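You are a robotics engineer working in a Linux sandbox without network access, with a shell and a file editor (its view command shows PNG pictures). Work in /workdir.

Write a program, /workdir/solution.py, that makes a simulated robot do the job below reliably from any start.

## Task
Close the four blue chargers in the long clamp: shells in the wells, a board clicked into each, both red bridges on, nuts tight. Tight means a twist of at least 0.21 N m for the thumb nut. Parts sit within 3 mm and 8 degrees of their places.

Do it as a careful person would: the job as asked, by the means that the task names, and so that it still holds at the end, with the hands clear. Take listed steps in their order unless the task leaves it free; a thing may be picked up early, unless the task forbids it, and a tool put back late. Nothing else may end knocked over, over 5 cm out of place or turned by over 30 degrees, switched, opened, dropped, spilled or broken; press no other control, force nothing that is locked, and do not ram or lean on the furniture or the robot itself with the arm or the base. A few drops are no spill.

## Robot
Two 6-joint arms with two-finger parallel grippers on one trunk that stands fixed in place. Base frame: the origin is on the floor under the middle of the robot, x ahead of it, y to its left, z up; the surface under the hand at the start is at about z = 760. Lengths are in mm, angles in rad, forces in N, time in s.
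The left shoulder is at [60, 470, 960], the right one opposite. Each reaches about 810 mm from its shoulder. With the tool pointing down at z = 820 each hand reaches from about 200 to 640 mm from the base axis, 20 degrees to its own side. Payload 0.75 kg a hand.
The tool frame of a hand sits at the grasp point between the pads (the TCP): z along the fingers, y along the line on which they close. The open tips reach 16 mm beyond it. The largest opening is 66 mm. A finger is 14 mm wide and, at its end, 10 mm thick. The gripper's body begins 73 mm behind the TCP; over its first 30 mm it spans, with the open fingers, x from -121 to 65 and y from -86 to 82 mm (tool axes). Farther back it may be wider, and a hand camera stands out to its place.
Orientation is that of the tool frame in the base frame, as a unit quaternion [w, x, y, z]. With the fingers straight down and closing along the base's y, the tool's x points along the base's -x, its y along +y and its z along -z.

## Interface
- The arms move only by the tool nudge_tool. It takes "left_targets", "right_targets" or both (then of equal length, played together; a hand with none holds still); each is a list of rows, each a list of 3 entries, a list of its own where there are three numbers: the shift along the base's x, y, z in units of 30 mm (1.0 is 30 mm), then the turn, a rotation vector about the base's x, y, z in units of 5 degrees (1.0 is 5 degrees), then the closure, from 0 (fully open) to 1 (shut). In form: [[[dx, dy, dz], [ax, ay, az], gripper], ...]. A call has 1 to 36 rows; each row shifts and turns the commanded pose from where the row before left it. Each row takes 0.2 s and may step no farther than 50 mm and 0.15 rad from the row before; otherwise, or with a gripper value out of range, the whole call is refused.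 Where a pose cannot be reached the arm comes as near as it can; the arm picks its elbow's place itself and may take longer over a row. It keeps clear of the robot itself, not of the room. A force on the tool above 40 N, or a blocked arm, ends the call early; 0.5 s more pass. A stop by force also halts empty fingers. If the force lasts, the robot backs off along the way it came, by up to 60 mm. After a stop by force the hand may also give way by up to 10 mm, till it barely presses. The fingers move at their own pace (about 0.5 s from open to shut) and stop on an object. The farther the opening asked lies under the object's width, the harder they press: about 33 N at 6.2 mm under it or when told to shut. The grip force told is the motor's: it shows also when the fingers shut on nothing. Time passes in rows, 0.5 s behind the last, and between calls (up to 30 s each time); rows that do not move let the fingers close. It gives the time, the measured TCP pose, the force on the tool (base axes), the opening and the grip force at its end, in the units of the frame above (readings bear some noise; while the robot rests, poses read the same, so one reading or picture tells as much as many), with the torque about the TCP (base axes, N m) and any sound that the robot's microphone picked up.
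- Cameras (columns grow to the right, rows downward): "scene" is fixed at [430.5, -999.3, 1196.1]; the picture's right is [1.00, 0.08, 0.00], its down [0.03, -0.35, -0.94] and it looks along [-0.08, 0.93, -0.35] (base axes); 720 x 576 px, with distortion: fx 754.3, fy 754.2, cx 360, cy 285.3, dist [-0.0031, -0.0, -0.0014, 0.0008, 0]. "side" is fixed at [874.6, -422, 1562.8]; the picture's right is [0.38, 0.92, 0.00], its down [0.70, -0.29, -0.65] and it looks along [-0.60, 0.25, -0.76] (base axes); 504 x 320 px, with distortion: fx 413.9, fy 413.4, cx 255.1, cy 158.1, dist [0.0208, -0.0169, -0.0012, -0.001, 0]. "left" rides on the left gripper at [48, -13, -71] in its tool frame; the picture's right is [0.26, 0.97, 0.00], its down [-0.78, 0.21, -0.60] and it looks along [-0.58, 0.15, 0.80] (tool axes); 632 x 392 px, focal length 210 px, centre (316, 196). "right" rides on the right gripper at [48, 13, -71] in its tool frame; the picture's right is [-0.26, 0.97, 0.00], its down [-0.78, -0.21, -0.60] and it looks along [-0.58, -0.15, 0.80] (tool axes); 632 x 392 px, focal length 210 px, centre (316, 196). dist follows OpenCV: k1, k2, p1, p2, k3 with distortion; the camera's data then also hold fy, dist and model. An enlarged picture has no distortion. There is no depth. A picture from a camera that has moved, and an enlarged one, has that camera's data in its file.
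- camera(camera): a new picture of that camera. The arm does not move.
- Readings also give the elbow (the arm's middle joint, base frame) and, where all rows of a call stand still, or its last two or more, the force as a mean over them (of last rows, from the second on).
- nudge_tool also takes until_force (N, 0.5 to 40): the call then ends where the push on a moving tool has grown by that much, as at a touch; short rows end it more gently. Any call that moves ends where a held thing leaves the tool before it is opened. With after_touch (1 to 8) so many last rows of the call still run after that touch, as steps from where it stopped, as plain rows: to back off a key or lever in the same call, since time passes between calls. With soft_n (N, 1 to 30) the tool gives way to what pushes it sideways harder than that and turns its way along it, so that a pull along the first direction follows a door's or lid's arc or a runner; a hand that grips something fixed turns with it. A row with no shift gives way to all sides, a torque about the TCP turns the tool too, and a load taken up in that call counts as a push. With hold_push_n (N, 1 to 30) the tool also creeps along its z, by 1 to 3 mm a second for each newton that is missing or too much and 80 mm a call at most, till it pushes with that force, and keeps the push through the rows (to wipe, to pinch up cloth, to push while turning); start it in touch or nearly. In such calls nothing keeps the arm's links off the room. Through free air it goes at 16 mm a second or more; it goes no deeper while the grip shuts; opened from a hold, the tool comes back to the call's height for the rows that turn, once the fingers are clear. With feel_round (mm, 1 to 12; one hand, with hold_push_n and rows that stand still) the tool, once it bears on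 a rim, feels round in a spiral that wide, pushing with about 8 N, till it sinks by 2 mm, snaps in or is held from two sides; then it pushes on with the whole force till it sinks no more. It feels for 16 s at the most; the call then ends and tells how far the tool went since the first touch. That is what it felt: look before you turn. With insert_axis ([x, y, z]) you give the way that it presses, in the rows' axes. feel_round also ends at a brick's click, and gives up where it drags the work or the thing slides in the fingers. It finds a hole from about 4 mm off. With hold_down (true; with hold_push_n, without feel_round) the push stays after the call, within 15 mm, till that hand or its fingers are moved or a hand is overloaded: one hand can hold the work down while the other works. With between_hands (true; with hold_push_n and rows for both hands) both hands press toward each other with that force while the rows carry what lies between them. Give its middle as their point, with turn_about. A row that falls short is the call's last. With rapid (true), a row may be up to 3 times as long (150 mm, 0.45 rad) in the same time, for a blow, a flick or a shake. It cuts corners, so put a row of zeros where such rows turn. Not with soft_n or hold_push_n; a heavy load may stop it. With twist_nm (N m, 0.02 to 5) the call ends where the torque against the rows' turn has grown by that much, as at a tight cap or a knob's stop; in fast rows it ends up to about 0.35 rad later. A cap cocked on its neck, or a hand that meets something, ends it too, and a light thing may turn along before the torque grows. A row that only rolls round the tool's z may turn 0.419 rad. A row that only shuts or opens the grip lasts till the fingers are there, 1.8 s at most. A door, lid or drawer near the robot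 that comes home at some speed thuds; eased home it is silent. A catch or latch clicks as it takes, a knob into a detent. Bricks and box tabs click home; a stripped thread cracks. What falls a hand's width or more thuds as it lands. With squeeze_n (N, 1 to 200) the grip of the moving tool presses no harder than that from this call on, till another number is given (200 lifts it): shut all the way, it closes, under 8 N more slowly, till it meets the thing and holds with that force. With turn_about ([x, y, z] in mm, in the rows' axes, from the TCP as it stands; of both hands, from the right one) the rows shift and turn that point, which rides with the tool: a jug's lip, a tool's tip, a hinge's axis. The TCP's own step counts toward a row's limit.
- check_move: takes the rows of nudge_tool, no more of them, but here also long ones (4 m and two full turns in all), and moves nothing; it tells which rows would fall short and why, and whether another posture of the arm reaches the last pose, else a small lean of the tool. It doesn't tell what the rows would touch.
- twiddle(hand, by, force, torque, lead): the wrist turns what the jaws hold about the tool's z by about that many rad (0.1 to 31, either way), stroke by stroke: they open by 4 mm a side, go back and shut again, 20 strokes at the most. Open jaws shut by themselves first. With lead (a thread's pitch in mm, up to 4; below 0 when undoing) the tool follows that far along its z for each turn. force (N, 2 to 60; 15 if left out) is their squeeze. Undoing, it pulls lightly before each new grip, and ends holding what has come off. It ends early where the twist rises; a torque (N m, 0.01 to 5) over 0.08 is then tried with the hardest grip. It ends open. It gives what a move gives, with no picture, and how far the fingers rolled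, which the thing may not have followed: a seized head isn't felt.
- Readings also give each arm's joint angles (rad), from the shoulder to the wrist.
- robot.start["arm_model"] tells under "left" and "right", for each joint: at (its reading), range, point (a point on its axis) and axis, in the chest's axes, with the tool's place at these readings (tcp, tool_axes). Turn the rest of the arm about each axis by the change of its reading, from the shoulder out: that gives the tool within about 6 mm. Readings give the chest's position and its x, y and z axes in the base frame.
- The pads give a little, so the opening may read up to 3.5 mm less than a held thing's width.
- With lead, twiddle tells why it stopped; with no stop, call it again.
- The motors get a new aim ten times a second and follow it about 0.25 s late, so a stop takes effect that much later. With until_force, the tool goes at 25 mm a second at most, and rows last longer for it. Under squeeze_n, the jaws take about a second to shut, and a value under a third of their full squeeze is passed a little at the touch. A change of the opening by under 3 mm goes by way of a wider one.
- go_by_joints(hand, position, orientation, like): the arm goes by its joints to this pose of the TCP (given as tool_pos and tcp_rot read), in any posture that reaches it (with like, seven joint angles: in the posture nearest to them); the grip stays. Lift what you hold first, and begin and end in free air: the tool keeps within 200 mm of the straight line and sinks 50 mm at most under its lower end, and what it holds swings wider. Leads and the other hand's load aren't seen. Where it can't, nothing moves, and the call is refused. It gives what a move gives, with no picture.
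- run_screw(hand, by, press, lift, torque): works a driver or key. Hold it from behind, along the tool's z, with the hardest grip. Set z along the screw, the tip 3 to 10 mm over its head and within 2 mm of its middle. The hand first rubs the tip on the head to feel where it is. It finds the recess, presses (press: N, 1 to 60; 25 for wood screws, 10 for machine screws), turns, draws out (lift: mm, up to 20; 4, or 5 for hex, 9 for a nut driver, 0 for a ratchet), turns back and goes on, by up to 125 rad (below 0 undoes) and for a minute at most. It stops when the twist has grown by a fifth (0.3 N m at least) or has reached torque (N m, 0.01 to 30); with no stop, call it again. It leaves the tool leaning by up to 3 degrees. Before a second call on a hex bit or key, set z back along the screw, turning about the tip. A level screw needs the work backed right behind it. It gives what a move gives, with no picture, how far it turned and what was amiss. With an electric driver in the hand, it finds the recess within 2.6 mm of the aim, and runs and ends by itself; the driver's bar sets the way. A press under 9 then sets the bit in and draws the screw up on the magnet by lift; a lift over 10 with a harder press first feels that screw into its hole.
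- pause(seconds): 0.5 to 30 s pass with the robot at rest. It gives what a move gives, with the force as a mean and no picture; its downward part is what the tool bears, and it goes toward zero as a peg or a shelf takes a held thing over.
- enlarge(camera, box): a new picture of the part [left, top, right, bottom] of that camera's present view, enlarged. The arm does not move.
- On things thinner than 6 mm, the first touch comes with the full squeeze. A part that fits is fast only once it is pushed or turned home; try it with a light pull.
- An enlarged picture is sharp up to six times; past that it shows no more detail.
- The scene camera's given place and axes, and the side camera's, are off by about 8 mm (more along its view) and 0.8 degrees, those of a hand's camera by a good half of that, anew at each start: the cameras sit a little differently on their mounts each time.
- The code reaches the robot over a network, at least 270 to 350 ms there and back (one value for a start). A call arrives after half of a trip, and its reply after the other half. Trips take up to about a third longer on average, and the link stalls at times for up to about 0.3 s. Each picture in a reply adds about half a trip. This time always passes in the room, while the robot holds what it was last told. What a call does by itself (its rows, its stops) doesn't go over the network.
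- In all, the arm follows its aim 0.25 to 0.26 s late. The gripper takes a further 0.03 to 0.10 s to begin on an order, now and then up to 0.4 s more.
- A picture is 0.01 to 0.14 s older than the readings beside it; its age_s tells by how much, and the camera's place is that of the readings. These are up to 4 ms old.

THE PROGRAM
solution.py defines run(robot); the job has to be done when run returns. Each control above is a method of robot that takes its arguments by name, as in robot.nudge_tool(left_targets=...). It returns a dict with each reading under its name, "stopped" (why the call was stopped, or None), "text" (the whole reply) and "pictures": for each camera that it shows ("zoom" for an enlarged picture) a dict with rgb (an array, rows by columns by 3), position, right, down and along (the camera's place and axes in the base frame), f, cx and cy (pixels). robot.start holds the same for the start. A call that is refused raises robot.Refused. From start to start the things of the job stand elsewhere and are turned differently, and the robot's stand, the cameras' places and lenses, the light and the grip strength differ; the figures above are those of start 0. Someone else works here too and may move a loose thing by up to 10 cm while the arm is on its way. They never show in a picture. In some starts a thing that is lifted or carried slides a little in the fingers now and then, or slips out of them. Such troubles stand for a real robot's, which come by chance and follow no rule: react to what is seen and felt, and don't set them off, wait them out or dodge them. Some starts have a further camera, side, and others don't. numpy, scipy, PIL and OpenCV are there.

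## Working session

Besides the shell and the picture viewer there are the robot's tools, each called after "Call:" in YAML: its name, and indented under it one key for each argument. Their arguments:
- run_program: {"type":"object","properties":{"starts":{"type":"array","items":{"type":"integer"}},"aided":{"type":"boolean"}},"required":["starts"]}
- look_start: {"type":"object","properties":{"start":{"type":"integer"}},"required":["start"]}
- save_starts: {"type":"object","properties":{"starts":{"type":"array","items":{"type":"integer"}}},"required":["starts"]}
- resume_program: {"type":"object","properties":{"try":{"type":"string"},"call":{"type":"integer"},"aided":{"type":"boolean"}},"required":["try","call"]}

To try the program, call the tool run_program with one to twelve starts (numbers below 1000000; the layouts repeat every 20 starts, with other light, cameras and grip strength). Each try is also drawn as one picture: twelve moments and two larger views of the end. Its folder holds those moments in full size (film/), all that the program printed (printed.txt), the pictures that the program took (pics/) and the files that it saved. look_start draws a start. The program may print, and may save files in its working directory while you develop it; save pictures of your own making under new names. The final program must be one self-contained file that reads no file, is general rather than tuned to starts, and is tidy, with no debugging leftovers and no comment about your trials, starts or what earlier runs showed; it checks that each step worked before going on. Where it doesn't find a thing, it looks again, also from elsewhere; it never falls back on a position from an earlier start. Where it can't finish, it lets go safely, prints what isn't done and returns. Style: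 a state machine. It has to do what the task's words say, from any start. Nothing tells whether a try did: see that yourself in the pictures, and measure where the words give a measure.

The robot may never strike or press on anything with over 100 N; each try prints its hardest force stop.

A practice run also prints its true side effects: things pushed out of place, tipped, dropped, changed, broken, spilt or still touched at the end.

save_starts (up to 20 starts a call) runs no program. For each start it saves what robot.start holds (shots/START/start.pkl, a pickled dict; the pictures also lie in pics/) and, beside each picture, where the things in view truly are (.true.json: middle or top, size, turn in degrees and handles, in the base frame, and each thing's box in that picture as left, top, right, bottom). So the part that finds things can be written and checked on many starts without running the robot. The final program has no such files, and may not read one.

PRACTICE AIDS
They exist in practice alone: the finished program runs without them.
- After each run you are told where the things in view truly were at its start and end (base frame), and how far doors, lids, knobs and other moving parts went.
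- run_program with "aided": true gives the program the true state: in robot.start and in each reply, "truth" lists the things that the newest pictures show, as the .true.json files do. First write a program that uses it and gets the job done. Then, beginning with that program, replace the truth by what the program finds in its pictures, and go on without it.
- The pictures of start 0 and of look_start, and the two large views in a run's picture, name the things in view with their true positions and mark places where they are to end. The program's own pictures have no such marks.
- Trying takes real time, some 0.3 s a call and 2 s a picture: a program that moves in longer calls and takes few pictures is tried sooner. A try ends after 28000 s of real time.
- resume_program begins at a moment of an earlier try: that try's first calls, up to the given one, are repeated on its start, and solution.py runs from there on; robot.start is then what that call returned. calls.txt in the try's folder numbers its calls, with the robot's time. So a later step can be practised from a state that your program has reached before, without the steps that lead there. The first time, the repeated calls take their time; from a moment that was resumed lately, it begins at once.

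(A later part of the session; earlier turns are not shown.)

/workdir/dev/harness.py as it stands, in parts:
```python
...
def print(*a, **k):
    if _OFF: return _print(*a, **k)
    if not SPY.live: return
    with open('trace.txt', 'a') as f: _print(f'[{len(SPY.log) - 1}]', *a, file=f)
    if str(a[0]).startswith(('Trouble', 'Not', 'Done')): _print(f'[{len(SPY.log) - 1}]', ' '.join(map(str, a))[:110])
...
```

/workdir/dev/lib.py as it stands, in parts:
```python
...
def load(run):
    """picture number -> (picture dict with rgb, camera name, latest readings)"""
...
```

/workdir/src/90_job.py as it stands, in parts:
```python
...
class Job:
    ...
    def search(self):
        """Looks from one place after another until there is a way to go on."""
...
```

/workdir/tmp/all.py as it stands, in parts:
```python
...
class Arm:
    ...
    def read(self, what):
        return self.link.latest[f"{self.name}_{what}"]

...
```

```bash
cd /workdir; for s in 143 153 156 140; do echo "## $s"; grep -E "rolls|heard|pull|reclick|undo 9" runs/026_start$s/trace.txt | cut -c1-330; grep -E "TRUTH (lifted)" runs/026_start$s/trace.txt | sed -E 's/\[[0-9.]+, (-?[0-9]+)\.0, ([0-9]+)\.0\], -?[0-9.]+, [0-9.]+/\1 \2/g' | cut -c1-200; done
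```

```text
## 143
[316]    rolls 8 2.6:0.06 -1.3:0.02 2.6:0.04 2.6:0.01 2.6:0.06 2.6:0.03 2.6:0.09 2.6:0.00 2.6:0.12 2.6:0.16 grip 13.1
[326]    heard pop
[337]    rolls 8 -2.0:-0.07 -1.9:0.10 -1.8:0.23 -1.6:0.28 -1.5:0.26 -1.4:0.34 -1.3:0.28 -1.2:0.27 -1.0:0.28 -0.9:0.31 -0.8:0.39 -0.7:0.35 -0.6:0.39 -0.4:0.38 grip 30.4
[459]    pull after w 15.6
[463]    pulled w 15.7
[503]    reclick heard ''
[519]    pull reclicked w 15.7
[523]    pulled w 15.7
[524]    TRUTH lifted reclicked [('shell', [410.0, -352.0, 792.0], -91.0, 0), ('shell', [411.0, -280.0, 803.0], -90.0, 0), ('board', [410.0, -352.0, 804.0], -91.0, 0), ('board', [411.0, -280.0, 815.0], -90.0, 0)]
[535]    TRUTH down reclicked [('shell', [410.0, -352.0, 792.0], -91.0, 0), ('shell', [411.0, -280.0, 792.0], -90.0, 0), ('board', [410.0, -352.0, 804.0], -91.0, 0), ('board', [411.0, -280.0, 804.0], -90.0, 0)]
[549]    pull after w 15.7
[552]    pulled w 15.7
[589]    reclick heard ''
[605]    pull reclicked w 0.0
[608]    pulled w 0.0
[609]    TRUTH lifted reclicked [('shell', [410.0, -351.0, 792.0], -90.0, 0), ('shell', [411.0, -280.0, 792.0], -90.0, 0), ('board', [410.0, -351.0, 804.0], -90.0, 0), ('board', [411.0, -280.0, 804.0], -90.0, 0)]
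[618]    TRUTH down reclicked [('shell', [410.0, -351.0, 792.0], -90.0, 0), ('shell', [411.0, -280.0, 792.0], -90.0, 0), ('board', [410.0, -351.0, 804.0], -90.0, 0), ('board', [411.0, -280.0, 804.0], -90.0, 0)]
[464]    TRUTH lifted after [('shell', -352 792), ('shell', -279 802), ('board', -352 804), ('board', -279 814)]
[524]    TRUTH lifted reclicked [('shell', -352 792), ('shell', -280 803), ('board', -352 804), ('board', -280 815)]
[553]    TRUTH lifted after [('shell', -353 800), ('shell', -280 792), ('board', -353 811), ('board', -280 804)]
[609]    TRUTH lifted reclicked [('shell', -351 792), ('shell', -280 792), ('board', -351 804), ('board', -280 804)]
## 153
[281]    heard pop
[285]    heard pop
[286]    rolls 8 2.6:0.01 2.6:0.05 2.6:0.03 2.6:0.03 2.6:0.06 2.6:0.05 2.6:0.01 2.6:0.10 2.6:0.15 grip 11.8
[333]    rolls 8 -2.0:-0.02 -1.9:0.21 -1.8:0.19 -1.6:0.21 -1.5:0.13 -1.4:0.20 -1.3:0.27 -1.2:0.25 -1.0:0.25 -0.9:0.47 -0.8:0.37 -0.7:0.17 -0.6:0.11 -0.4:0.37 -0.3:0.36 -0.2:0.23 -0.1:0.12 0.0:0.26 0.2:0.48 0.3:0.31 0.4:0.15 0.5:0.18 0.6:0.47 0.8:0.35 0.9:0.18 1.0:0.05 1.1:0.37 1.2:0.38 1.4:0.23 1.5:0.12 1.6:0.26 1.7:0.40 1.8:0.2
[464]    pull after w 15.7
[468]    pulled w 15.7
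[510]    reclick heard ''
[521]    pull reclicked w 0.1
[524]    pulled w 0.1
[525]    TRUTH lifted reclicked [('shell', [410.0, -251.0, 792.0], -91.0, 0), ('shell', [410.0, -177.0, 792.0], -90.0, 0), ('board', [410.0, -251.0, 804.0], -91.0, 0), ('board', [410.0, -177.0, 804.0], -89.0, 0)]
[535]    TRUTH down reclicked [('shell', [410.0, -251.0, 792.0], -91.0, 0), ('shell', [410.0, -177.0, 792.0], -90.0, 0), ('board', [410.0, -251.0, 804.0], -91.0, 0), ('board', [410.0, -177.0, 804.0], -89.0, 0)]
[552]    pull after w 15.8
[556]    pulled w 15.8
[602]    reclick heard ''
[619]    pull reclicked w 0.1
[623]    pulled w 0.1
[624]    TRUTH lifted reclicked [('shell', [411.0, -249.0, 792.0], -90.0, 0), ('shell', [410.0, -177.0, 792.0], -90.0, 0), ('board', [411.0, -249.0, 804.0], -90.0, 0), ('board', [410.0, -177.0, 804.0], -89.0, 0)]
[634]    TRUTH down reclicked [('shell', [410.0, -249.0, 792.0], -90.0, 0), ('shell', [410.0, -177.0, 792.0], -90.0, 0), ('board', [410.0, -249.0, 804.0], -90.0, 0), ('board', [410.0, -177.0, 804.0], -89.0, 0)]
[469]    TRUTH lifted after [('shell', -251 792), ('shell', -178 801), ('board', -251 804), ('board', -178 813)]
[525]    TRUTH lifted reclicked [('shell', -251 792), ('shell', -177 792), ('board', -251 804), ('board', -177 804)]
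[557]    TRUTH lifted after [('shell', -250 803), ('shell', -177 792), ('board', -250 815), ('board', -177 804)]
[624]    TRUTH lifted reclicked [('shell', -249 792), ('shell', -177 792), ('board', -249 804), ('board', -177 804)]
## 156
[304]    heard pop
[304]    rolls 7 2.6:0.02 -1.3:0.03 2.6:0.05 2.6:0.04 2.6:0.01 2.6:0.11 2.6:0.06 2.6:0.03 2.6:0.25 grip 11.9
[308]    heard pop
[351]    rolls 7 -2.0:0.02 -1.9:0.19 -1.8:0.16 -1.6:0.19 -1.5:0.19 -1.4:0.19 -1.3:0.24 -1.2:0.25 -1.0:0.30 -0.9:0.31 -0.8:0.24 -0.7:0.19 -0.6:0.48 -0.4:0.42 -0.3:0.28 -0.2:0.16 -0.1:0.40 0.0:0.41 0.2:0.33 0.3:0.22 0.4:0.28 0.5:0.54 0.6:0.31 0.8:0.23 0.9:0.17 1.0:0.48 1.1:0.38 1.2:0.30 1.4:0.17 1.5:0.33 1.6:0.45 1.7:0.34 1.8:0.21
[474]    pull after w 15.7
[478]    pulled w 15.7
[517]    reclick heard ''
[529]    pull reclicked w 0.0
[533]    pulled w 0.0
[534]    TRUTH lifted reclicked [('shell', [411.0, -301.0, 792.0], -90.0, 0), ('shell', [410.0, -229.0, 792.0], -89.0, 0), ('board', [411.0, -301.0, 804.0], -89.0, 0), ('board', [410.0, -229.0, 804.0], -89.0, 0)]
[546]    TRUTH down reclicked [('shell', [411.0, -301.0, 792.0], -90.0, 0), ('shell', [410.0, -229.0, 792.0], -89.0, 0), ('board', [411.0, -301.0, 804.0], -89.0, 0), ('board', [410.0, -229.0, 804.0], -89.0, 0)]
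[562]    pull after w 0.1
[566]    pulled w 0.1
[606]    reclick heard ''
[623]    pull reclicked w 0.0
[626]    pulled w 0.0
[627]    TRUTH lifted reclicked [('shell', [411.0, -299.0, 792.0], -90.0, 0), ('shell', [410.0, -229.0, 792.0], -89.0, 0), ('board', [411.0, -299.0, 804.0], -89.0, 0), ('board', [410.0, -229.0, 804.0], -89.0, 0)]
[638]    TRUTH down reclicked [('shell', [410.0, -299.0, 792.0], -90.0, 0), ('shell', [410.0, -229.0, 792.0], -89.0, 0), ('board', [410.0, -299.0, 804.0], -89.0, 0), ('board', [410.0, -229.0, 804.0], -89.0, 0)]
[479]    TRUTH lifted after [('shell', -301 792), ('shell', -231 802), ('board', -301 804), ('board', -231 813)]
[534]    TRUTH lifted reclicked [('shell', -301 792), ('shell', -229 792), ('board', -301 804), ('board', -229 804)]
[567]    TRUTH lifted after [('shell', -301 792), ('shell', -229 792), ('board', -301 804), ('board', -229 804)]
[627]    TRUTH lifted reclicked [('shell', -299 792), ('shell', -229 792), ('board', -299 804), ('board', -229 804)]
## 140
[312]    rolls 10 2.6:0.02 2.6:0.07 2.6:0.04 -1.3:-0.04 2.6:0.03 2.6:0.01 2.6:0.04 2.6:0.05 2.6:0.10 2.6:0.12 2.6:0.10 2.6:0.18 grip 12.4
[321]    heard pop
[334]    rolls 10 -2.0:-0.00 -1.9:0.20 -1.8:0.32 -1.6:0.34 -1.5:0.32 -1.4:0.25 -1.3:0.28 -1.2:0.26 -1.0:0.32 -0.9:0.29 -0.8:0.27 -0.7:0.34 -0.6:0.35 -0.4:0.34 -0.3:0.39 -0.2:0.41 grip 27.3
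[353]    heard pop
[450]    pull after w 0.0
[453]    pulled w 0.0
[495]    reclick heard ''
[515]    pull reclicked w 0.0
[518]    pulled w 0.0
[519]    TRUTH lifted reclicked [('shell', [460.0, -350.0, 792.0], -90.0, 0), ('shell', [461.0, -278.0, 792.0], -90.0, 0), ('board', [460.0, -350.0, 804.0], -89.0, 0), ('board', [461.0, -278.0, 804.0], -88.0, 0)]
[533]    TRUTH down reclicked [('shell', [460.0, -350.0, 792.0], -90.0, 0), ('shell', [460.0, -278.0, 792.0], -89.0, 0), ('board', [460.0, -350.0, 804.0], -89.0, 0), ('board', [460.0, -278.0, 804.0], -87.0, 0)]
[549]    pull after w 0.0
[553]    pulled w 0.0
[597]    reclick heard ''
[611]    pull reclicked w 0.0
[615]    pulled w 0.0
[616]    TRUTH lifted reclicked [('shell', [461.0, -349.0, 792.0], -90.0, 0), ('shell', [460.0, -278.0, 792.0], -89.0, 0), ('board', [461.0, -349.0, 804.0], -89.0, 0), ('board', [460.0, -278.0, 804.0], -87.0, 0)]
[627]    TRUTH down reclicked [('shell', [461.0, -349.0, 792.0], -90.0, 0), ('shell', [460.0, -278.0, 792.0], -89.0, 0), ('board', [461.0, -349.0, 804.0], -89.0, 0), ('board', [460.0, -278.0, 804.0], -87.0, 0)]
[454]    TRUTH lifted after [('shell', -350 792), ('shell', -280 792), ('board', -350 804), ('board', -280 804)]
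[519]    TRUTH lifted reclicked [('shell', -350 792), ('shell', -278 792), ('board', -350 804), ('board', -278 804)]
[554]    TRUTH lifted after [('shell', -350 792), ('shell', -278 792), ('board', -350 804), ('board', -278 804)]
[616]    TRUTH lifted reclicked [('shell', -349 792), ('shell', -278 792), ('board', -349 804), ('board', -278 804)]
```

```bash
cd /workdir; for s in 145 147 159; do echo "## $s"; grep -E "==|off |FELT|rest at|Trouble" runs/026_start$s/trace.txt | cut -c1-420 | head -$([ $s = 159 ] && echo 9 || echo 40); done
```

```text
## 145
[10] == 1 shell right cost 24 tilt 20 along -0 from (436 43 822) to clamp (0 101 26)
[41]    off (2.5, 2) at (2.9 3.0 15.3 0.6 -0.5 0.1) cmd-told (1.6 -0.9 -3.8 -0.2 -0.0 -0.1)
[43]    FELT stopped in row 3 (right hand): it sank and bears again, or is held from two sides; the commanded pose is now the measured one ['t: 84.2', "right joints allow a turn about the tool's z of: [1.047, -4.887]", 'the right tool went since the first touch: [-3.6, -1.6, -15.6]', 'stopped in row 3 (right hand): it sank and bears again, or is held from two sides; the commanded pose is now the measured one'] dt 12.
[45]    rest at (-0.4 1.6 0.1 1.2 -1.2 -0.3) F (-0.2 -0.9 0.4) [] []
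[50] == 2 shell left cost 39 tilt 0 along 0 from (434 104 822) to tray (27 -90 33)
[74]    off (-3, 0) at (-2.3 -0.3 16.5 -0.1 -0.0 0.0) cmd-told (1.0 -2.8 8.2 -0.4 -1.1 -0.3)
[76]    FELT stopped in row 3 (left hand): it sank and bears again, or is held from two sides; the commanded pose is now the measured one ['t: 143.9', "left joints allow a turn about the tool's z of: [5.411, -0.524]", 'the left tool went since the first touch: [-6.1, 3.5, -7.8]', 'stopped in row 3 (left hand): it sank and bears again, or is held from two sides; the commanded pose is now the measured one'] dt 7.400000
[78]    rest at (2.6 -2.4 8.7 0.5 0.6 0.0) F (1.9 -2.0 2.2) [[411.0, 134.0, 774.0]] [[410.0, 136.0, 774.0]]
[79] Trouble: the shell stopped 9 mm over its seat.
[87]    off (0, 0) at (-1.4 2.0 16.7 0.3 0.2 -0.4) cmd-told (4.1 -4.6 8.0 0.8 0.0 -0.3)
[89]    FELT stopped in row 3 (left hand): it sank and bears again, or is held from two sides; the commanded pose is now the measured one ['t: 165.7', "left joints allow a turn about the tool's z of: [5.411, -0.524]", 'the left tool went since the first touch: [-7.1, 4.7, -9.1]', 'stopped in row 3 (left hand): it sank and bears again, or is held from two sides; the commanded pose is now the measured one'] dt 7.199999
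[91]    rest at (5.0 -2.3 7.7 1.1 1.1 -0.8) F (-2.6 2.8 -0.6) [[410.0, 136.0, 774.0]] [[408.0, 137.0, 774.0]]
[92] Trouble: the shell stopped 8 mm over its seat.
[108]    off (0, 0) at (-0.7 2.0 0.5 0.1 0.2 -0.2) cmd-told (10.6 -5.9 0.7 2.2 1.5 0.1)
[114] == 2 shell right cost 21 tilt 20 along -0 from (434 42 823) to clamp (0 29 26)
[140]    off (-2.5, -2) at (-1.4 -1.1 15.2 0.2 -0.2 -0.4) cmd-told (-1.0 -2.8 1.0 -1.7 2.0 0.8)
[142]    FELT stopped in row 3 (right hand): it sank and bears again, or is held from two sides; the commanded pose is now the measured one ['t: 257.9', "right joints allow a turn about the tool's z of: [1.222, -4.712]", 'the right tool went since the first touch: [1.3, -0.6, -15.9]', 'stopped in row 3 (right hand): it sank and bears again, or is held from two sides; the commanded pose is now the measured one'] dt 8.
[144]    rest at (-0.4 -1.5 -0.8 0.3 -0.0 -0.0) F (-0.4 -0.4 1.7) [] []
[150] == 3 board right cost 11 tilt 8 along -1 from (380 44 811) to clamp (0 101 29)
[188]    off (2.5, 0) at (2.3 1.0 18.9 -0.0 -0.0 0.0) cmd-told (-4.0 -3.1 6.3 -2.3 2.6 0.1)
[207] == 4 board left cost 25 tilt 0 along 0 from (380 102 811) to tray (-27 -90 22)
[231]    off (-2, 2) at (-2.1 1.6 16.7 0.1 0.1 -0.2) cmd-told (7.4 -7.6 4.4 2.7 1.5 -0.5)
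[233]    FELT stopped in row 3 (left hand): it sank and bears again, or is held from two sides; the commanded pose is now the measured one ['t: 415.7', "left joints allow a turn about the tool's z of: [5.411, -0.524]", 'the left tool went since the first touch: [-6.8, 1.5, -5.6]', 'stopped in row 3 (left hand): it sank and bears again, or is held from two sides; the commanded pose is now the measured one'] dt 17.0 at
[235]    rest at (4.0 0.6 11.1 0.8 1.1 -0.5) F (-0.5 0.5 0.6) [[409.0, 137.0, 774.0]] [[410.0, 137.0, 774.0]]
[236] Trouble: the board stopped 11 mm over its seat.
[254]    off (0, 0) at (-0.2 0.6 17.4 0.8 0.3 -0.1) cmd-told (14.1 -5.6 -4.9 4.1 3.4 -0.3)
[256]    FELT stopped in row 3 (left hand): it sank and bears again, or is held from two sides; the commanded pose is now the measured one ['t: 459.6', "left joints allow a turn about the tool's z of: [5.411, -0.524]", 'the left tool went since the first touch: [-1.2, -1.1, -14.6]', 'stopped in row 3 (left hand): it sank and bears again, or is held from two sides; the commanded pose is now the measured one'] dt 14.90
[258]    rest at (1.3 1.9 2.9 0.7 0.2 -1.0) F (0.3 -0.3 1.3) [[410.0, 137.0, 775.0]] [[409.0, 140.0, 774.0]]
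[263] == 4 board right cost 12 tilt 8 along -1 from (380 47 810) to clamp (0 29 29)
[289]    off (2.5, 2) at (3.2 2.8 35.6 0.4 -0.2 -0.0) cmd-told (-6.8 -4.2 6.6 -2.5 2.7 0.0)
[291]    FELT stopped in row 3 (right hand): it sank and bears again, or is held from two sides; the commanded pose is now the measured one ['t: 525.0', "right joints allow a turn about the tool's z of: [0.873, -5.061]", 'the right tool went since the first touch: [-2.7, 0.1, -20.8]', 'stopped in row 3 (right hand): it sank and bears again, or is held from two sides; the commanded pose is now the measured one'] dt 7.
[293]    rest at (0.4 3.4 15.1 0.4 -0.2 -0.2) F (-2.2 -2.1 2.2) [] []
[310] == 5 bridge right cost 1 tilt 0 along 0 from (278 -191 775) to clamp (0 65 43)
[343]    off (-3, 0) at (-0.9 0.5 -1.1 0.3 -0.1 -0.0) cmd-told (-8.6 -5.9 17.8 -3.3 3.7 -0.0)
## 147
[10] == 1 shell right cost 34 tilt 32 along -1 from (477 46 822) to clamp (0 101 26)
[37]    off (2.5, 2) at (2.5 4.0 16.1 0.2 0.2 -0.2) cmd-told (1.2 0.3 -3.4 0.1 -0.5 -0.0)
[39]    FELT None ['t: 83.2', "right joints allow a turn about the tool's z of: [1.222, -4.712]", 'the right tool went since the first touch: [-0.5, -1.9, -1.1]'] dt 17.60000000000001 at (1.8 2.6 15.1 1.0 0.3 0.9) F (-3.3 -0.2 10.3) w 20.0
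[41]    rest at (1.8 2.3 15.1 0.9 0.3 1.0) F (-9.9 -1.6 7.9) [] []
[44] Trouble: the shell stopped 15 mm over its seat.
[64]    off (0, 0) at (0.1 1.1 0.7 0.3 -0.1 0.1) cmd-told (-5.2 11.8 0.3 0.3 -0.5 -0.5)
[71] == 2 shell left cost 49 tilt 8 along -0 from (478 106 822) to tray (27 -90 33)
[100]    off (0, 3.5) at (-1.5 4.8 17.9 0.4 0.3 0.1) cmd-told (0.2 3.2 0.1 0.6 0.1 0.1)
[102]    FELT stopped in row 3 (left hand): it sank and bears again, or is held from two sides; the commanded pose is now the measured one ['t: 187.6', "left joints allow a turn about the tool's z of: [5.236, -0.698]", 'the left tool went since the first touch: [-3.6, 4.1, -7.9]', 'stopped in row 3 (left hand): it sank and bears again, or is held from two sides; the commanded pose is now the measured one'] dt 7.0 at 
[104]    rest at (3.2 -0.6 10.0 -0.2 0.5 0.2) F (7.3 -7.1 4.6) [[445.0, 140.0, 774.0]] [[444.0, 140.0, 774.0]]
[105] Trouble: the shell stopped 10 mm over its seat.
[124]    off (0, 0) at (-0.6 0.6 1.7 0.2 0.4 0.0) cmd-told (3.4 -0.9 -6.0 0.8 1.3 0.2)
[130] == 2 shell right cost 36 tilt 28 along -1 from (479 41 822) to clamp (0 29 26)
[168]    off (-2.5, -2) at (-1.0 -0.9 -0.4 0.2 -0.2 -0.2) cmd-told (-9.9 9.6 -6.5 -0.3 0.2 0.3)
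[175] == 3 board right cost 21 tilt 16 along -1 from (424 46 811) to clamp (0 101 29)
[210]    off (2.5, 0) at (1.6 2.0 16.3 0.3 0.1 0.2) cmd-told (-3.6 8.5 -1.5 -0.0 -1.1 -0.5)
[231] == 4 board left cost 36 tilt 0 along 0 from (427 106 811) to tray (-27 -90 22)
[263]    off (-2, 2) at (-2.4 2.6 17.6 0.6 0.7 -0.0) cmd-told (5.1 0.2 -6.6 0.7 1.1 0.3)
[265]    FELT stopped in row 3 (left hand): it sank and bears again, or is held from two sides; the commanded pose is now the measured one ['t: 458.1', "left joints allow a turn about the tool's z of: [5.411, -0.698]", 'the left tool went since the first touch: [-8.5, 4.3, -21.9]', 'stopped in row 3 (left hand): it sank and bears again, or is held from two sides; the commanded pose is now the measured one'] dt 14.400
[267]    rest at (6.2 -1.1 -4.3 1.1 0.9 -0.2) F (-1.6 1.8 0.6) [[444.0, 140.0, 774.0]] [[441.0, 142.0, 774.0]]
[276] Trouble: the board is not seen in its seat.
[277] == 4 board left cost 33 tilt 0 along 0 from (428 167 811) to tray (-27 -90 22)
[298]    off (3, 0) at (2.1 1.8 40.9 0.5 0.3 -0.2) cmd-told (17.3 -0.4 -3.6 2.2 1.6 0.9)
[300]    FELT None ['t: 518.5', "left joints allow a turn about the tool's z of: [5.236, -0.698]", 'the left tool went since the first touch: [7.0, 6.5, -3.7]'] dt 11.399999999999977 at (-5.0 -4.6 37.1 1.1 0.9 -0.9) F (-1.4 0.4 10.3) w 15.6
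[302]    rest at (-5.1 -4.2 37.1 1.1 1.0 -0.9) F (-7.3 7.1 10.6) [[439.0, 143.0, 775.0]] [[439.0, 143.0, 774.0]]
[302] Trouble: the board stopped 37 mm over its seat.
[306]    off (0, 0) at (-3.9 1.8 39.5 0.5 0.2 -0.2) cmd-told (1.7 -7.6 -8.0 3.1 3.3 1.3)
[308]    FELT None ['t: 542.9', "left joints allow a turn about the tool's z of: [5.236, -0.698]", 'the left tool went since the first touch: [-3.3, 4.4, -1.2]'] dt 17.600000000000023 at (0.2 -2.2 38.1 0.1 -0.8 -0.7) F (-0.1 0.6 10.5) w 15.6
[310]    rest at (-0.0 -2.2 38.1 0.1 -0.8 -0.8) F (-2.8 1.5 14.0) [[439.0, 143.0, 775.0]] [[439.0, 143.0, 775.0]]
[310] Trouble: the board stopped 38 mm over its seat.
[315]    off (0, 0) at (-4.7 2.5 38.7 0.4 0.1 -0.2) cmd-told (-5.5 -15.3 -10.5 3.5 3.5 0.9)
[317]    FELT None ['t: 568.9', "left joints allow a turn about the tool's z of: [5.236, -0.873]", 'the left tool went since the first touch: [-3.9, -0.3, -2.6]'] dt 17.600000000000023 at (-0.2 3.3 36.1 0.4 -0.6 2.2) F (2.0 -0.1 10.2) w 16.1
[319]    rest at (-0.3 3.2 36.1 0.4 -0.6 2.2) F (-6.1 3.0 8.7) [[439.0, 143.0, 775.0]] [[439.0, 143.0, 774.0]]
[319] Trouble: the board stopped 36 mm over its seat.
[325]    off (0, 0) at (-1.6 1.0 36.6 -0.0 -0.1 -0.0) cmd-told (-14.8 -26.2 -8.0 2.6 2.9 -2.7)
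[327]    FELT None ['t: 596.4', "left joints allow a turn about the tool's z of: [5.061, -1.047]", 'the left tool went since the first touch: [-0.3, 2.0, -3.4]'] dt 17.600000000000023 at (-0.9 -0.6 33.1 0.5 -0.1 0.7) F (3.3 1.0 10.2) w 16.1
[329]    rest at (-1.3 -0.5 33.2 0.6 -0.0 0.9) F (2.2 0.3 11.4) [[436.0, 141.0, 775.0]] [[435.0, 140.0, 775.0]]
[329] Trouble: the board stopped 33 mm over its seat.
[333]    off (0, 0) at (-4.6 6.6 40.9 1.6 0.7 0.1) cmd-told (-14.9 -21.7 -8.5 4.2 2.5 -4.0)
[335]    FELT None ['t: 620.7', "left joints allow a turn about the tool's z of: [4.887, -1.047]", 'the left tool went since the first touch: [-1.3, 4.3, -3.1]'] dt 17.600000000000023 at (-1.6 2.9 37.4 1.1 -0.2 1.0) F (1.1 -1.7 10.3) w 16.1
## 159
[10] == 1 shell right cost 22 tilt 16 along -0 from (435 34 822) to clamp (0 101 26)
[36]    off (2.5, 2) at (3.9 2.8 15.5 0.5 -0.6 -0.3) cmd-told (0.3 0.1 -0.8 -0.2 0.0 0.2)
[38]    FELT stopped in row 3 (right hand): it sank and bears again, or is held from two sides; the commanded pose is now the measured one ['t: 73.7', "right joints allow a turn about the tool's z of: [0.698, -5.236]", 'the right tool went since the first touch: [-3.7, -0.3, -11.8]', 'stopped in row 3 (right hand): it sank and bears again, or is held from two sides; the commanded pose is now the measured one'] dt 10.
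[40]    rest at (0.2 1.9 3.5 -0.4 -0.6 -0.5) F (-0.1 -0.4 2.1) [] []
[42] Trouble: the shell stopped 4 mm over its seat.
[62]    off (0, 0) at (0.8 1.4 4.4 0.1 -0.3 0.1) cmd-told (1.7 -2.2 1.0 0.2 0.7 0.3)
[64]    FELT None ['t: 125.4', "right joints allow a turn about the tool's z of: [0.698, -5.236]", 'the right tool went since the first touch: [-0.3, -4.1, 0.1]'] dt 17.5 at (0.6 -2.4 4.6 1.0 -0.5 -1.4) F (-0.6 -1.0 10.1) w 19.7
[66]    rest at (0.6 -2.4 4.6 1.0 -0.5 -1.4) F (-7.0 -5.5 8.2) [] []
[70] Trouble: the shell stopped 5 mm over its seat.
```

```bash
cd /workdir; python3 - <<'EOF'
import re,glob
for d in sorted(glob.glob('runs/022_*'))+['runs/021_start8']:
    f=d+'/trace.txt'
    try: t=open(f).read()
    except: t=open(d+'/printed.txt').read()
    out=[]
    for l in t.split('\n'):
        if '== 1' in l and 'nut' in l: out.append('|')
        if 'twists' in l: 
            v=[float(x) for x in re.findall(r'\((-?[\d.]+), -?[\d.]+\)',l)]; a=re.findall(r', (-?[\d.]+)\)',l); out.append(f'max{max(v):.2f} last{v[-4:]} ang{a[-1]}')
        if 'pop' in l: out.append('POP')
        m=re.search(r'confirm p\d+ nut True.* at \(\S+ \S+ (\S+)\)',l)
        if m and float(m[1])<100: out.append(m[1])
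    print(d[-3:],*out)
EOF
python3 - <<'EOF'
import pickle
for run in ('026_start153','026_start156'):
  log=pickle.load(open(f'/workdir/runs/{run}/log.pkl','rb')); last=None
  for i,(n,k,r) in enumerate(log):
    T=[(t['name'][-5:],t['centre'],t['foot_top_z'],t['yaw'],t['tilt']) for t in r.get('truth',[]) if 'board' in t['name'] and 'tested' in t['name'] and t['centre'][1]<-150]
    if r.get('heard'): print(i,r['heard'])
    if T and T!=last and i<340: print(i,T); last=T
EOF
```

```text
100 | 62.7 61.3 59.5 57.6 56.9 max0.26 last[0.21, 0.26, 0.25, 0.2] ang0.29 57.7 | 64.2 63.0 61.5 59.8 58.8 POP 58.2 POP max0.14 last[0.1, 0.09, 0.14, 0.07] ang0.302 58.2
101 | 64.1 max0.06 last[0.02, 0.04, 0.02, 0.06] ang0.307 63.3 | 64.2 62.9 max0.07 last[0.03, 0.02, 0.07, 0.01] ang0.308 62.1
103 | 63.3 62.5 60.9 POP 59.0 max0.21 last[0.15, 0.19, 0.2, 0.21] ang0.295 58.6 | 63.6 62.4 60.6 58.8 58.9 max0.30 last[0.24, 0.19, 0.26, 0.19] ang0.298 58.2
104 | 66.1 64.0 62.8 61.0 59.3 max0.22 last[0.19, 0.18, 0.2, 0.18] ang0.297 58.7 | | 65.5 64.4 62.6 60.8 max0.06 last[0.0, 0.01, -0.02, 0.01] ang0.298 60.0
105 | 65.1 | |
108
110 | 65.4 64.0 61.7 60.4 58.6 max0.34 last[0.27, 0.25, 0.26, 0.29] ang0.285 57.9 | 65.3 64.2 63.6 62.2 60.5 59.9 59.6 max0.12 last[0.04, 0.05, 0.12, 0.09] ang0.294 58.9
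111 | 64.5 62.9 60.8 59.0 max0.26 last[0.16, 0.17, 0.2, 0.17] ang0.293 58.5 | 64.0 62.2 60.9 59.2 max0.30 last[0.16, 0.2, 0.17, 0.15] ang0.298 58.4
113 | 65.7 64.3 max0.09 last[0.07, 0.01, 0.06, 0.06] ang0.299 63.6 | 64.9 63.3 62.3 61.5 60.2 59.7 max0.10 last[0.06, 0.02, 0.05, 0.05] ang0.301 58.9
115 | 66.1 max0.09 last[0.05, 0.02, 0.05, -0.0] ang0.3 65.6 | 64.6 63.0 62.1 60.4 59.1 | 59.3
116 | 65.8 | 65.7 |
117 | 65.6 max0.06 last[0.02, 0.03, 0.0, 0.02] ang0.304 65.2 | 65.8 64.2 62.5 | 62.5
rt8 66.0 63.0 61.8 59.7 POP 58.6
100 [('board', [410.0, -178.0, 872.0], [852.0, 892.0], -90.0, 1)]
101 [('board', [410.0, -178.0, 872.0], [851.0, 892.0], -90.0, 1)]
102 [('board', [410.0, -180.0, 862.0], [841.0, 882.0], -90.0, 1)]
103 [('board', [410.0, -178.0, 856.0], [836.0, 876.0], -90.0, 1)]
104 [('board', [410.0, -178.0, 851.0], [831.0, 872.0], -90.0, 1)]
105 [('board', [410.0, -178.0, 848.0], [828.0, 868.0], -90.0, 1)]
106 [('board', [409.0, -179.0, 844.0], [824.0, 864.0], -90.0, 1)]
107 [('board', [410.0, -178.0, 843.0], [823.0, 863.0], -90.0, 1)]
108 [('board', [410.0, -178.0, 840.0], [820.0, 860.0], -90.0, 1)]
109 [('board', [412.0, -177.0, 838.0], [818.0, 858.0], -90.0, 1)]
110 [('board', [411.0, -179.0, 834.0], [814.0, 854.0], -90.0, 1)]
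111 [('board', [411.0, -179.0, 832.0], [812.0, 852.0], -90.0, 1)]
112 [('board', [410.0, -179.0, 829.0], [809.0, 849.0], -90.0, 1)]
113 [('board', [410.0, -178.0, 826.0], [806.0, 846.0], -90.0, 1)]
114 [('board', [411.0, -178.0, 824.0], [804.0, 844.0], -90.0, 1)]
115 [('board', [411.0, -178.0, 820.0], [800.0, 840.0], -90.0, 1)]
116 [('board', [411.0, -178.0, 818.0], [798.0, 838.0], -90.0, 1)]
118 [('board', [410.0, -178.0, 805.0], [786.0, 825.0], -89.0, 0)]
130 snap
130 [('board', [410.0, -178.0, 804.0], [784.0, 824.0], -89.0, 1)]
131 [('board', [410.0, -178.0, 804.0], [784.0, 824.0], -89.0, 0)]
150 [('board', [409.0, -254.0, 871.0], [851.0, 891.0], -90.0, 1), ('board', [410.0, -178.0, 804.0], [784.0, 824.0], -89.0, 0)]
152 [('board', [409.0, -252.0, 862.0], [842.0, 882.0], -90.0, 1), ('board', [410.0, -178.0, 804.0], [784.0, 824.0], -89.0, 0)]
153 [('board', [409.0, -250.0, 856.0], [836.0, 876.0], -90.0, 1), ('board', [410.0, -178.0, 804.0], [784.0, 824.0], -89.0, 0)]
154 [('board', [409.0, -250.0, 851.0], [831.0, 871.0], -90.0, 1), ('board', [410.0, -178.0, 804.0], [784.0, 824.0], -89.0, 0)]
155 [('board', [410.0, -250.0, 847.0], [827.0, 867.0], -90.0, 0), ('board', [410.0, -178.0, 804.0], [784.0, 824.0], -89.0, 0)]
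156 [('board', [410.0, -250.0, 845.0], [825.0, 865.0], -90.0, 0), ('board', [410.0, -178.0, 804.0], [784.0, 824.0], -89.0, 0)]
157 [('board', [411.0, -250.0, 842.0], [822.0, 862.0], -90.0, 1), ('board', [410.0, -178.0, 804.0], [784.0, 824.0], -89.0, 0)]
158 [('board', [410.0, -251.0, 839.0], [819.0, 859.0], -90.0, 0), ('board', [410.0, -178.0, 804.0], [784.0, 824.0], -89.0, 0)]
159 [('board', [410.0, -251.0, 836.0], [816.0, 856.0], -90.0, 1), ('board', [410.0, -178.0, 804.0], [784.0, 824.0], -89.0, 0)]
160 [('board', [410.0, -251.0, 831.0], [811.0, 851.0], -90.0, 0), ('board', [410.0, -178.0, 804.0], [784.0, 824.0], -89.0, 0)]
161 [('board', [410.0, -251.0, 830.0], [810.0, 850.0], -90.0, 0), ('board', [410.0, -178.0, 804.0], [784.0, 824.0], -89.0, 0)]
162 [('board', [411.0, -251.0, 826.0], [806.0, 846.0], -90.0, 0), ('board', [410.0, -178.0, 804.0], [784.0, 824.0], -89.0, 0)]
163 [('board', [411.0, -251.0, 823.0], [803.0, 843.0], -90.0, 0), ('board', [410.0, -178.0, 804.0], [784.0, 824.0], -89.0, 0)]
164 [('board', [411.0, -251.0, 820.0], [800.0, 840.0], -90.0, 0), ('board', [410.0, -178.0, 804.0], [784.0, 824.0], -89.0, 0)]
165 [('board', [410.0, -251.0, 818.0], [798.0, 838.0], -90.0, 0), ('board', [410.0, -178.0, 804.0], [784.0, 824.0], -89.0, 0)]
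166 [('board', [411.0, -250.0, 817.0], [797.0, 837.0], -90.0, 1), ('board', [410.0, -178.0, 804.0], [784.0, 824.0], -89.0, 0)]
167 [('board', [411.0, -251.0, 805.0], [786.0, 825.0], -91.0, 0), ('board', [410.0, -178.0, 804.0], [784.0, 824.0], -89.0, 0)]
179 [('board', [411.0, -251.0, 805.0], [785.0, 825.0], -91.0, 0), ('board', [410.0, -178.0, 804.0], [784.0, 824.0], -89.0, 0)]
180 snap
180 [('board', [411.0, -251.0, 805.0], [785.0, 825.0], -91.0, 1), ('board', [410.0, -178.0, 804.0], [784.0, 824.0], -89.0, 0)]
181 [('board', [411.0, -251.0, 804.0], [784.0, 824.0], -91.0, 0), ('board', [410.0, -178.0, 804.0], [784.0, 824.0], -89.0, 0)]
281 pop
285 pop
286 [('board', [410.0, -251.0, 804.0], [784.0, 824.0], -91.0, 0), ('board', [410.0, -178.0, 804.0], [784.0, 824.0], -89.0, 0)]
290 [('board', [411.0, -251.0, 804.0], [784.0, 824.0], -91.0, 0), ('board', [410.0, -178.0, 804.0], [784.0, 824.0], -89.0, 0)]
292 [('board', [410.0, -251.0, 804.0], [784.0, 824.0], -91.0, 0), ('board', [410.0, -178.0, 804.0], [784.0, 824.0], -89.0, 0)]
353 snap
422 snap
97 [('board', [413.0, -232.0, 874.0], [853.0, 894.0], -90.0, 3)]
98 [('board', [413.0, -232.0, 873.0], [853.0, 894.0], -90.0, 3)]
99 [('board', [412.0, -229.0, 863.0], [842.0, 883.0], -90.0, 2)]
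100 [('board', [412.0, -229.0, 856.0], [836.0, 877.0], -90.0, 2)]
101 [('board', [411.0, -229.0, 850.0], [830.0, 871.0], -89.0, 2)]
102 [('board', [412.0, -229.0, 848.0], [827.0, 868.0], -89.0, 2)]
103 [('board', [411.0, -228.0, 845.0], [825.0, 865.0], -89.0, 2)]
104 [('board', [412.0, -230.0, 844.0], [823.0, 864.0], -89.0, 2)]
105 [('board', [411.0, -230.0, 843.0], [823.0, 864.0], -89.0, 2)]
106 [('board', [411.0, -229.0, 843.0], [822.0, 863.0], -89.0, 2)]
107 [('board', [412.0, -228.0, 841.0], [821.0, 862.0], -90.0, 2)]
108 [('board', [412.0, -228.0, 840.0], [820.0, 861.0], -89.0, 2)]
109 [('board', [411.0, -229.0, 840.0], [820.0, 860.0], -89.0, 2)]
110 [('board', [411.0, -229.0, 838.0], [818.0, 859.0], -89.0, 2)]
111 [('board', [411.0, -229.0, 836.0], [815.0, 856.0], -90.0, 2)]
112 [('board', [412.0, -229.0, 833.0], [813.0, 853.0], -90.0, 2)]
113 [('board', [412.0, -229.0, 830.0], [810.0, 851.0], -90.0, 2)]
114 [('board', [411.0, -230.0, 825.0], [805.0, 846.0], -90.0, 2)]
115 [('board', [411.0, -229.0, 823.0], [802.0, 843.0], -90.0, 2)]
116 [('board', [411.0, -229.0, 820.0], [800.0, 840.0], -90.0, 2)]
117 [('board', [412.0, -229.0, 819.0], [799.0, 840.0], -89.0, 2)]
118 [('board', [410.0, -230.0, 805.0], [786.0, 825.0], -89.0, 0)]
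131 [('board', [411.0, -230.0, 805.0], [785.0, 825.0], -89.0, 1)]
132 snap
132 [('board', [411.0, -230.0, 804.0], [784.0, 824.0], -89.0, 0)]
153 [('board', [412.0, -299.0, 874.0], [854.0, 894.0], -89.0, 2), ('board', [411.0, -230.0, 804.0], [784.0, 824.0], -89.0, 0)]
154 [('board', [412.0, -299.0, 874.0], [853.0, 894.0], -89.0, 2), ('board', [411.0, -230.0, 804.0], [784.0, 824.0], -89.0, 0)]
155 [('board', [412.0, -300.0, 863.0], [843.0, 883.0], -89.0, 2), ('board', [411.0, -230.0, 804.0], [784.0, 824.0], -89.0, 0)]
156 [('board', [410.0, -300.0, 856.0], [835.0, 876.0], -89.0, 2), ('board', [411.0, -230.0, 804.0], [784.0, 824.0], -89.0, 0)]
157 [('board', [410.0, -300.0, 850.0], [830.0, 871.0], -89.0, 2), ('board', [411.0, -230.0, 804.0], [784.0, 824.0], -89.0, 0)]
158 [('board', [410.0, -300.0, 848.0], [827.0, 868.0], -89.0, 2), ('board', [411.0, -230.0, 804.0], [784.0, 824.0], -89.0, 0)]
159 [('board', [410.0, -300.0, 845.0], [824.0, 865.0], -89.0, 2), ('board', [411.0, -230.0, 804.0], [784.0, 824.0], -89.0, 0)]
160 [('board', [410.0, -300.0, 842.0], [822.0, 862.0], -89.0, 2), ('board', [411.0, -230.0, 804.0], [784.0, 824.0], -89.0, 0)]
161 [('board', [411.0, -301.0, 839.0], [818.0, 859.0], -90.0, 2), ('board', [411.0, -230.0, 804.0], [784.0, 824.0], -89.0, 0)]
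162 [('board', [411.0, -300.0, 839.0], [818.0, 859.0], -89.0, 2), ('board', [411.0, -230.0, 804.0], [784.0, 824.0], -89.0, 0)]
163 [('board', [410.0, -300.0, 836.0], [816.0, 857.0], -89.0, 2), ('board', [411.0, -230.0, 804.0], [784.0, 824.0], -89.0, 0)]
164 [('board', [409.0, -300.0, 833.0], [812.0, 853.0], -89.0, 2), ('board', [411.0, -230.0, 804.0], [784.0, 824.0], -89.0, 0)]
165 [('board', [410.0, -300.0, 830.0], [810.0, 851.0], -90.0, 2), ('board', [411.0, -230.0, 804.0], [784.0, 824.0], -89.0, 0)]
166 [('board', [409.0, -301.0, 826.0], [806.0, 847.0], -90.0, 2), ('board', [411.0, -230.0, 804.0], [784.0, 824.0], -89.0, 0)]
167 [('board', [409.0, -300.0, 823.0], [803.0, 844.0], -90.0, 2), ('board', [411.0, -230.0, 804.0], [784.0, 824.0], -89.0, 0)]
168 [('board', [410.0, -300.0, 821.0], [800.0, 841.0], -90.0, 2), ('board', [411.0, -230.0, 804.0], [784.0, 824.0], -89.0, 0)]
169 [('board', [409.0, -300.0, 818.0], [797.0, 838.0], -90.0, 2), ('board', [411.0, -230.0, 804.0], [784.0, 824.0], -89.0, 0)]
170 [('board', [410.0, -300.0, 817.0], [796.0, 837.0], -90.0, 2), ('board', [411.0, -230.0, 804.0], [784.0, 824.0], -89.0, 0)]
171 [('board', [410.0, -301.0, 805.0], [786.0, 825.0], -90.0, 0), ('board', [411.0, -230.0, 804.0], [784.0, 824.0], -89.0, 0)]
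182 [('board', [410.0, -301.0, 805.0], [785.0, 825.0], -90.0, 0), ('board', [411.0, -230.0, 804.0], [784.0, 824.0], -89.0, 0)]
183 snap
183 [('board', [411.0, -301.0, 804.0], [784.0, 824.0], -89.0, 1), ('board', [411.0, -230.0, 804.0], [784.0, 824.0], -89.0, 0)]
184 [('board', [411.0, -301.0, 804.0], [784.0, 824.0], -89.0, 0), ('board', [411.0, -230.0, 804.0], [784.0, 824.0], -89.0, 0)]
304 pop
304 [('board', [410.0, -301.0, 804.0], [784.0, 824.0], -89.0, 0), ('board', [411.0, -230.0, 804.0], [784.0, 824.0], -89.0, 0)]
308 pop
308 [('board', [411.0, -301.0, 804.0], [784.0, 824.0], -89.0, 0), ('board', [411.0, -230.0, 804.0], [784.0, 824.0], -89.0, 0)]
309 [('board', [410.0, -301.0, 804.0], [784.0, 824.0], -89.0, 0), ('board', [411.0, -230.0, 804.0], [784.0, 824.0], -89.0, 0)]
314 [('board', [410.0, -301.0, 804.0], [784.0, 824.0], -89.0, 0), ('board', [410.0, -230.0, 804.0], [784.0, 824.0], -89.0, 0)]
444 snap
561 snap
```

```bash
cd /workdir; ls; ls dev src runs | head -150; wc -l src/*.py
```

```text
__pycache__
dev
old
pics
runs
shots
solution.py
src
start0
tmp
dev:
b1.py
b2.py
b3.py
b4.py
ba.py
build.sh
ck.py
common.py
e1.py
e10.py
e10b.py
e11.py
e12.py
e13.py
e2.py
e3.py
e4.py
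e5.py
e6.py
e7.py
e7b.py
e8.py
e9.py
fine.py
harness.py
kin.py
lib.py
map.py
mk.py
mont.py
off.py
opt.py
replay.py
s1.py
s10.py
s11.py
s2.py
s3.py
s4.py
s5.py
s6.py
s7.py
s8.py
s9.py
sub.py
t1.py
t10.py
t11.py
t2.py
t3.py
t4.py
t5.py
t6.py
t7.py
t8.py
t9.py
tools.py
trace.py
v1.py
v10.py
v11.py
v12.py
v13.py
v14.py
v15.py
v16.py
v17.py
v2.py
v3.py
v4.py
v5.py
v6.py
v7.py
v8.py
v9.py
x1.py
x2.py
x3.py
x4.py
xlib.py

runs:
002_start0
003_start12
004_start12
004_start3
005_start12
006_start20
006_start21
006_start22
006_start23
006_start24
006_start25
006_start26
006_start27
006_start28
006_start29
007_start12
008_start12
008_start3
009_start12
010_start12
011_start12
012_start12
013_start12
014_start12
015_start14
016_start12
016_start5
017_start12
018_start8
019_start12
019_start5
019_start8
020_start8
021_start8
022_start100
022_start101
022_start103
022_start104
022_start105
022_start108
022_start110
022_start111
022_start113
022_start115
022_start116
022_start117
023_start123
023_start133
023_start136
024_start136
025_start123
025_start133
025_start136
026_start140
026_start143
026_start145
026_start147
026_start153
026_start156
026_start159

src:
10_geometry.py
20_arm.py
30_pictures.py
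40_shapes.py
50_hand.py
   89 src/10_geometry.py
  232 src/20_arm.py
  203 src/30_pictures.py
  130 src/40_shapes.py
  133 src/50_hand.py
   40 src/60_survey.py
  172 src/70_bench.py
  107 src/80_plans.py
  365 src/90_job.py
 1471 total
```

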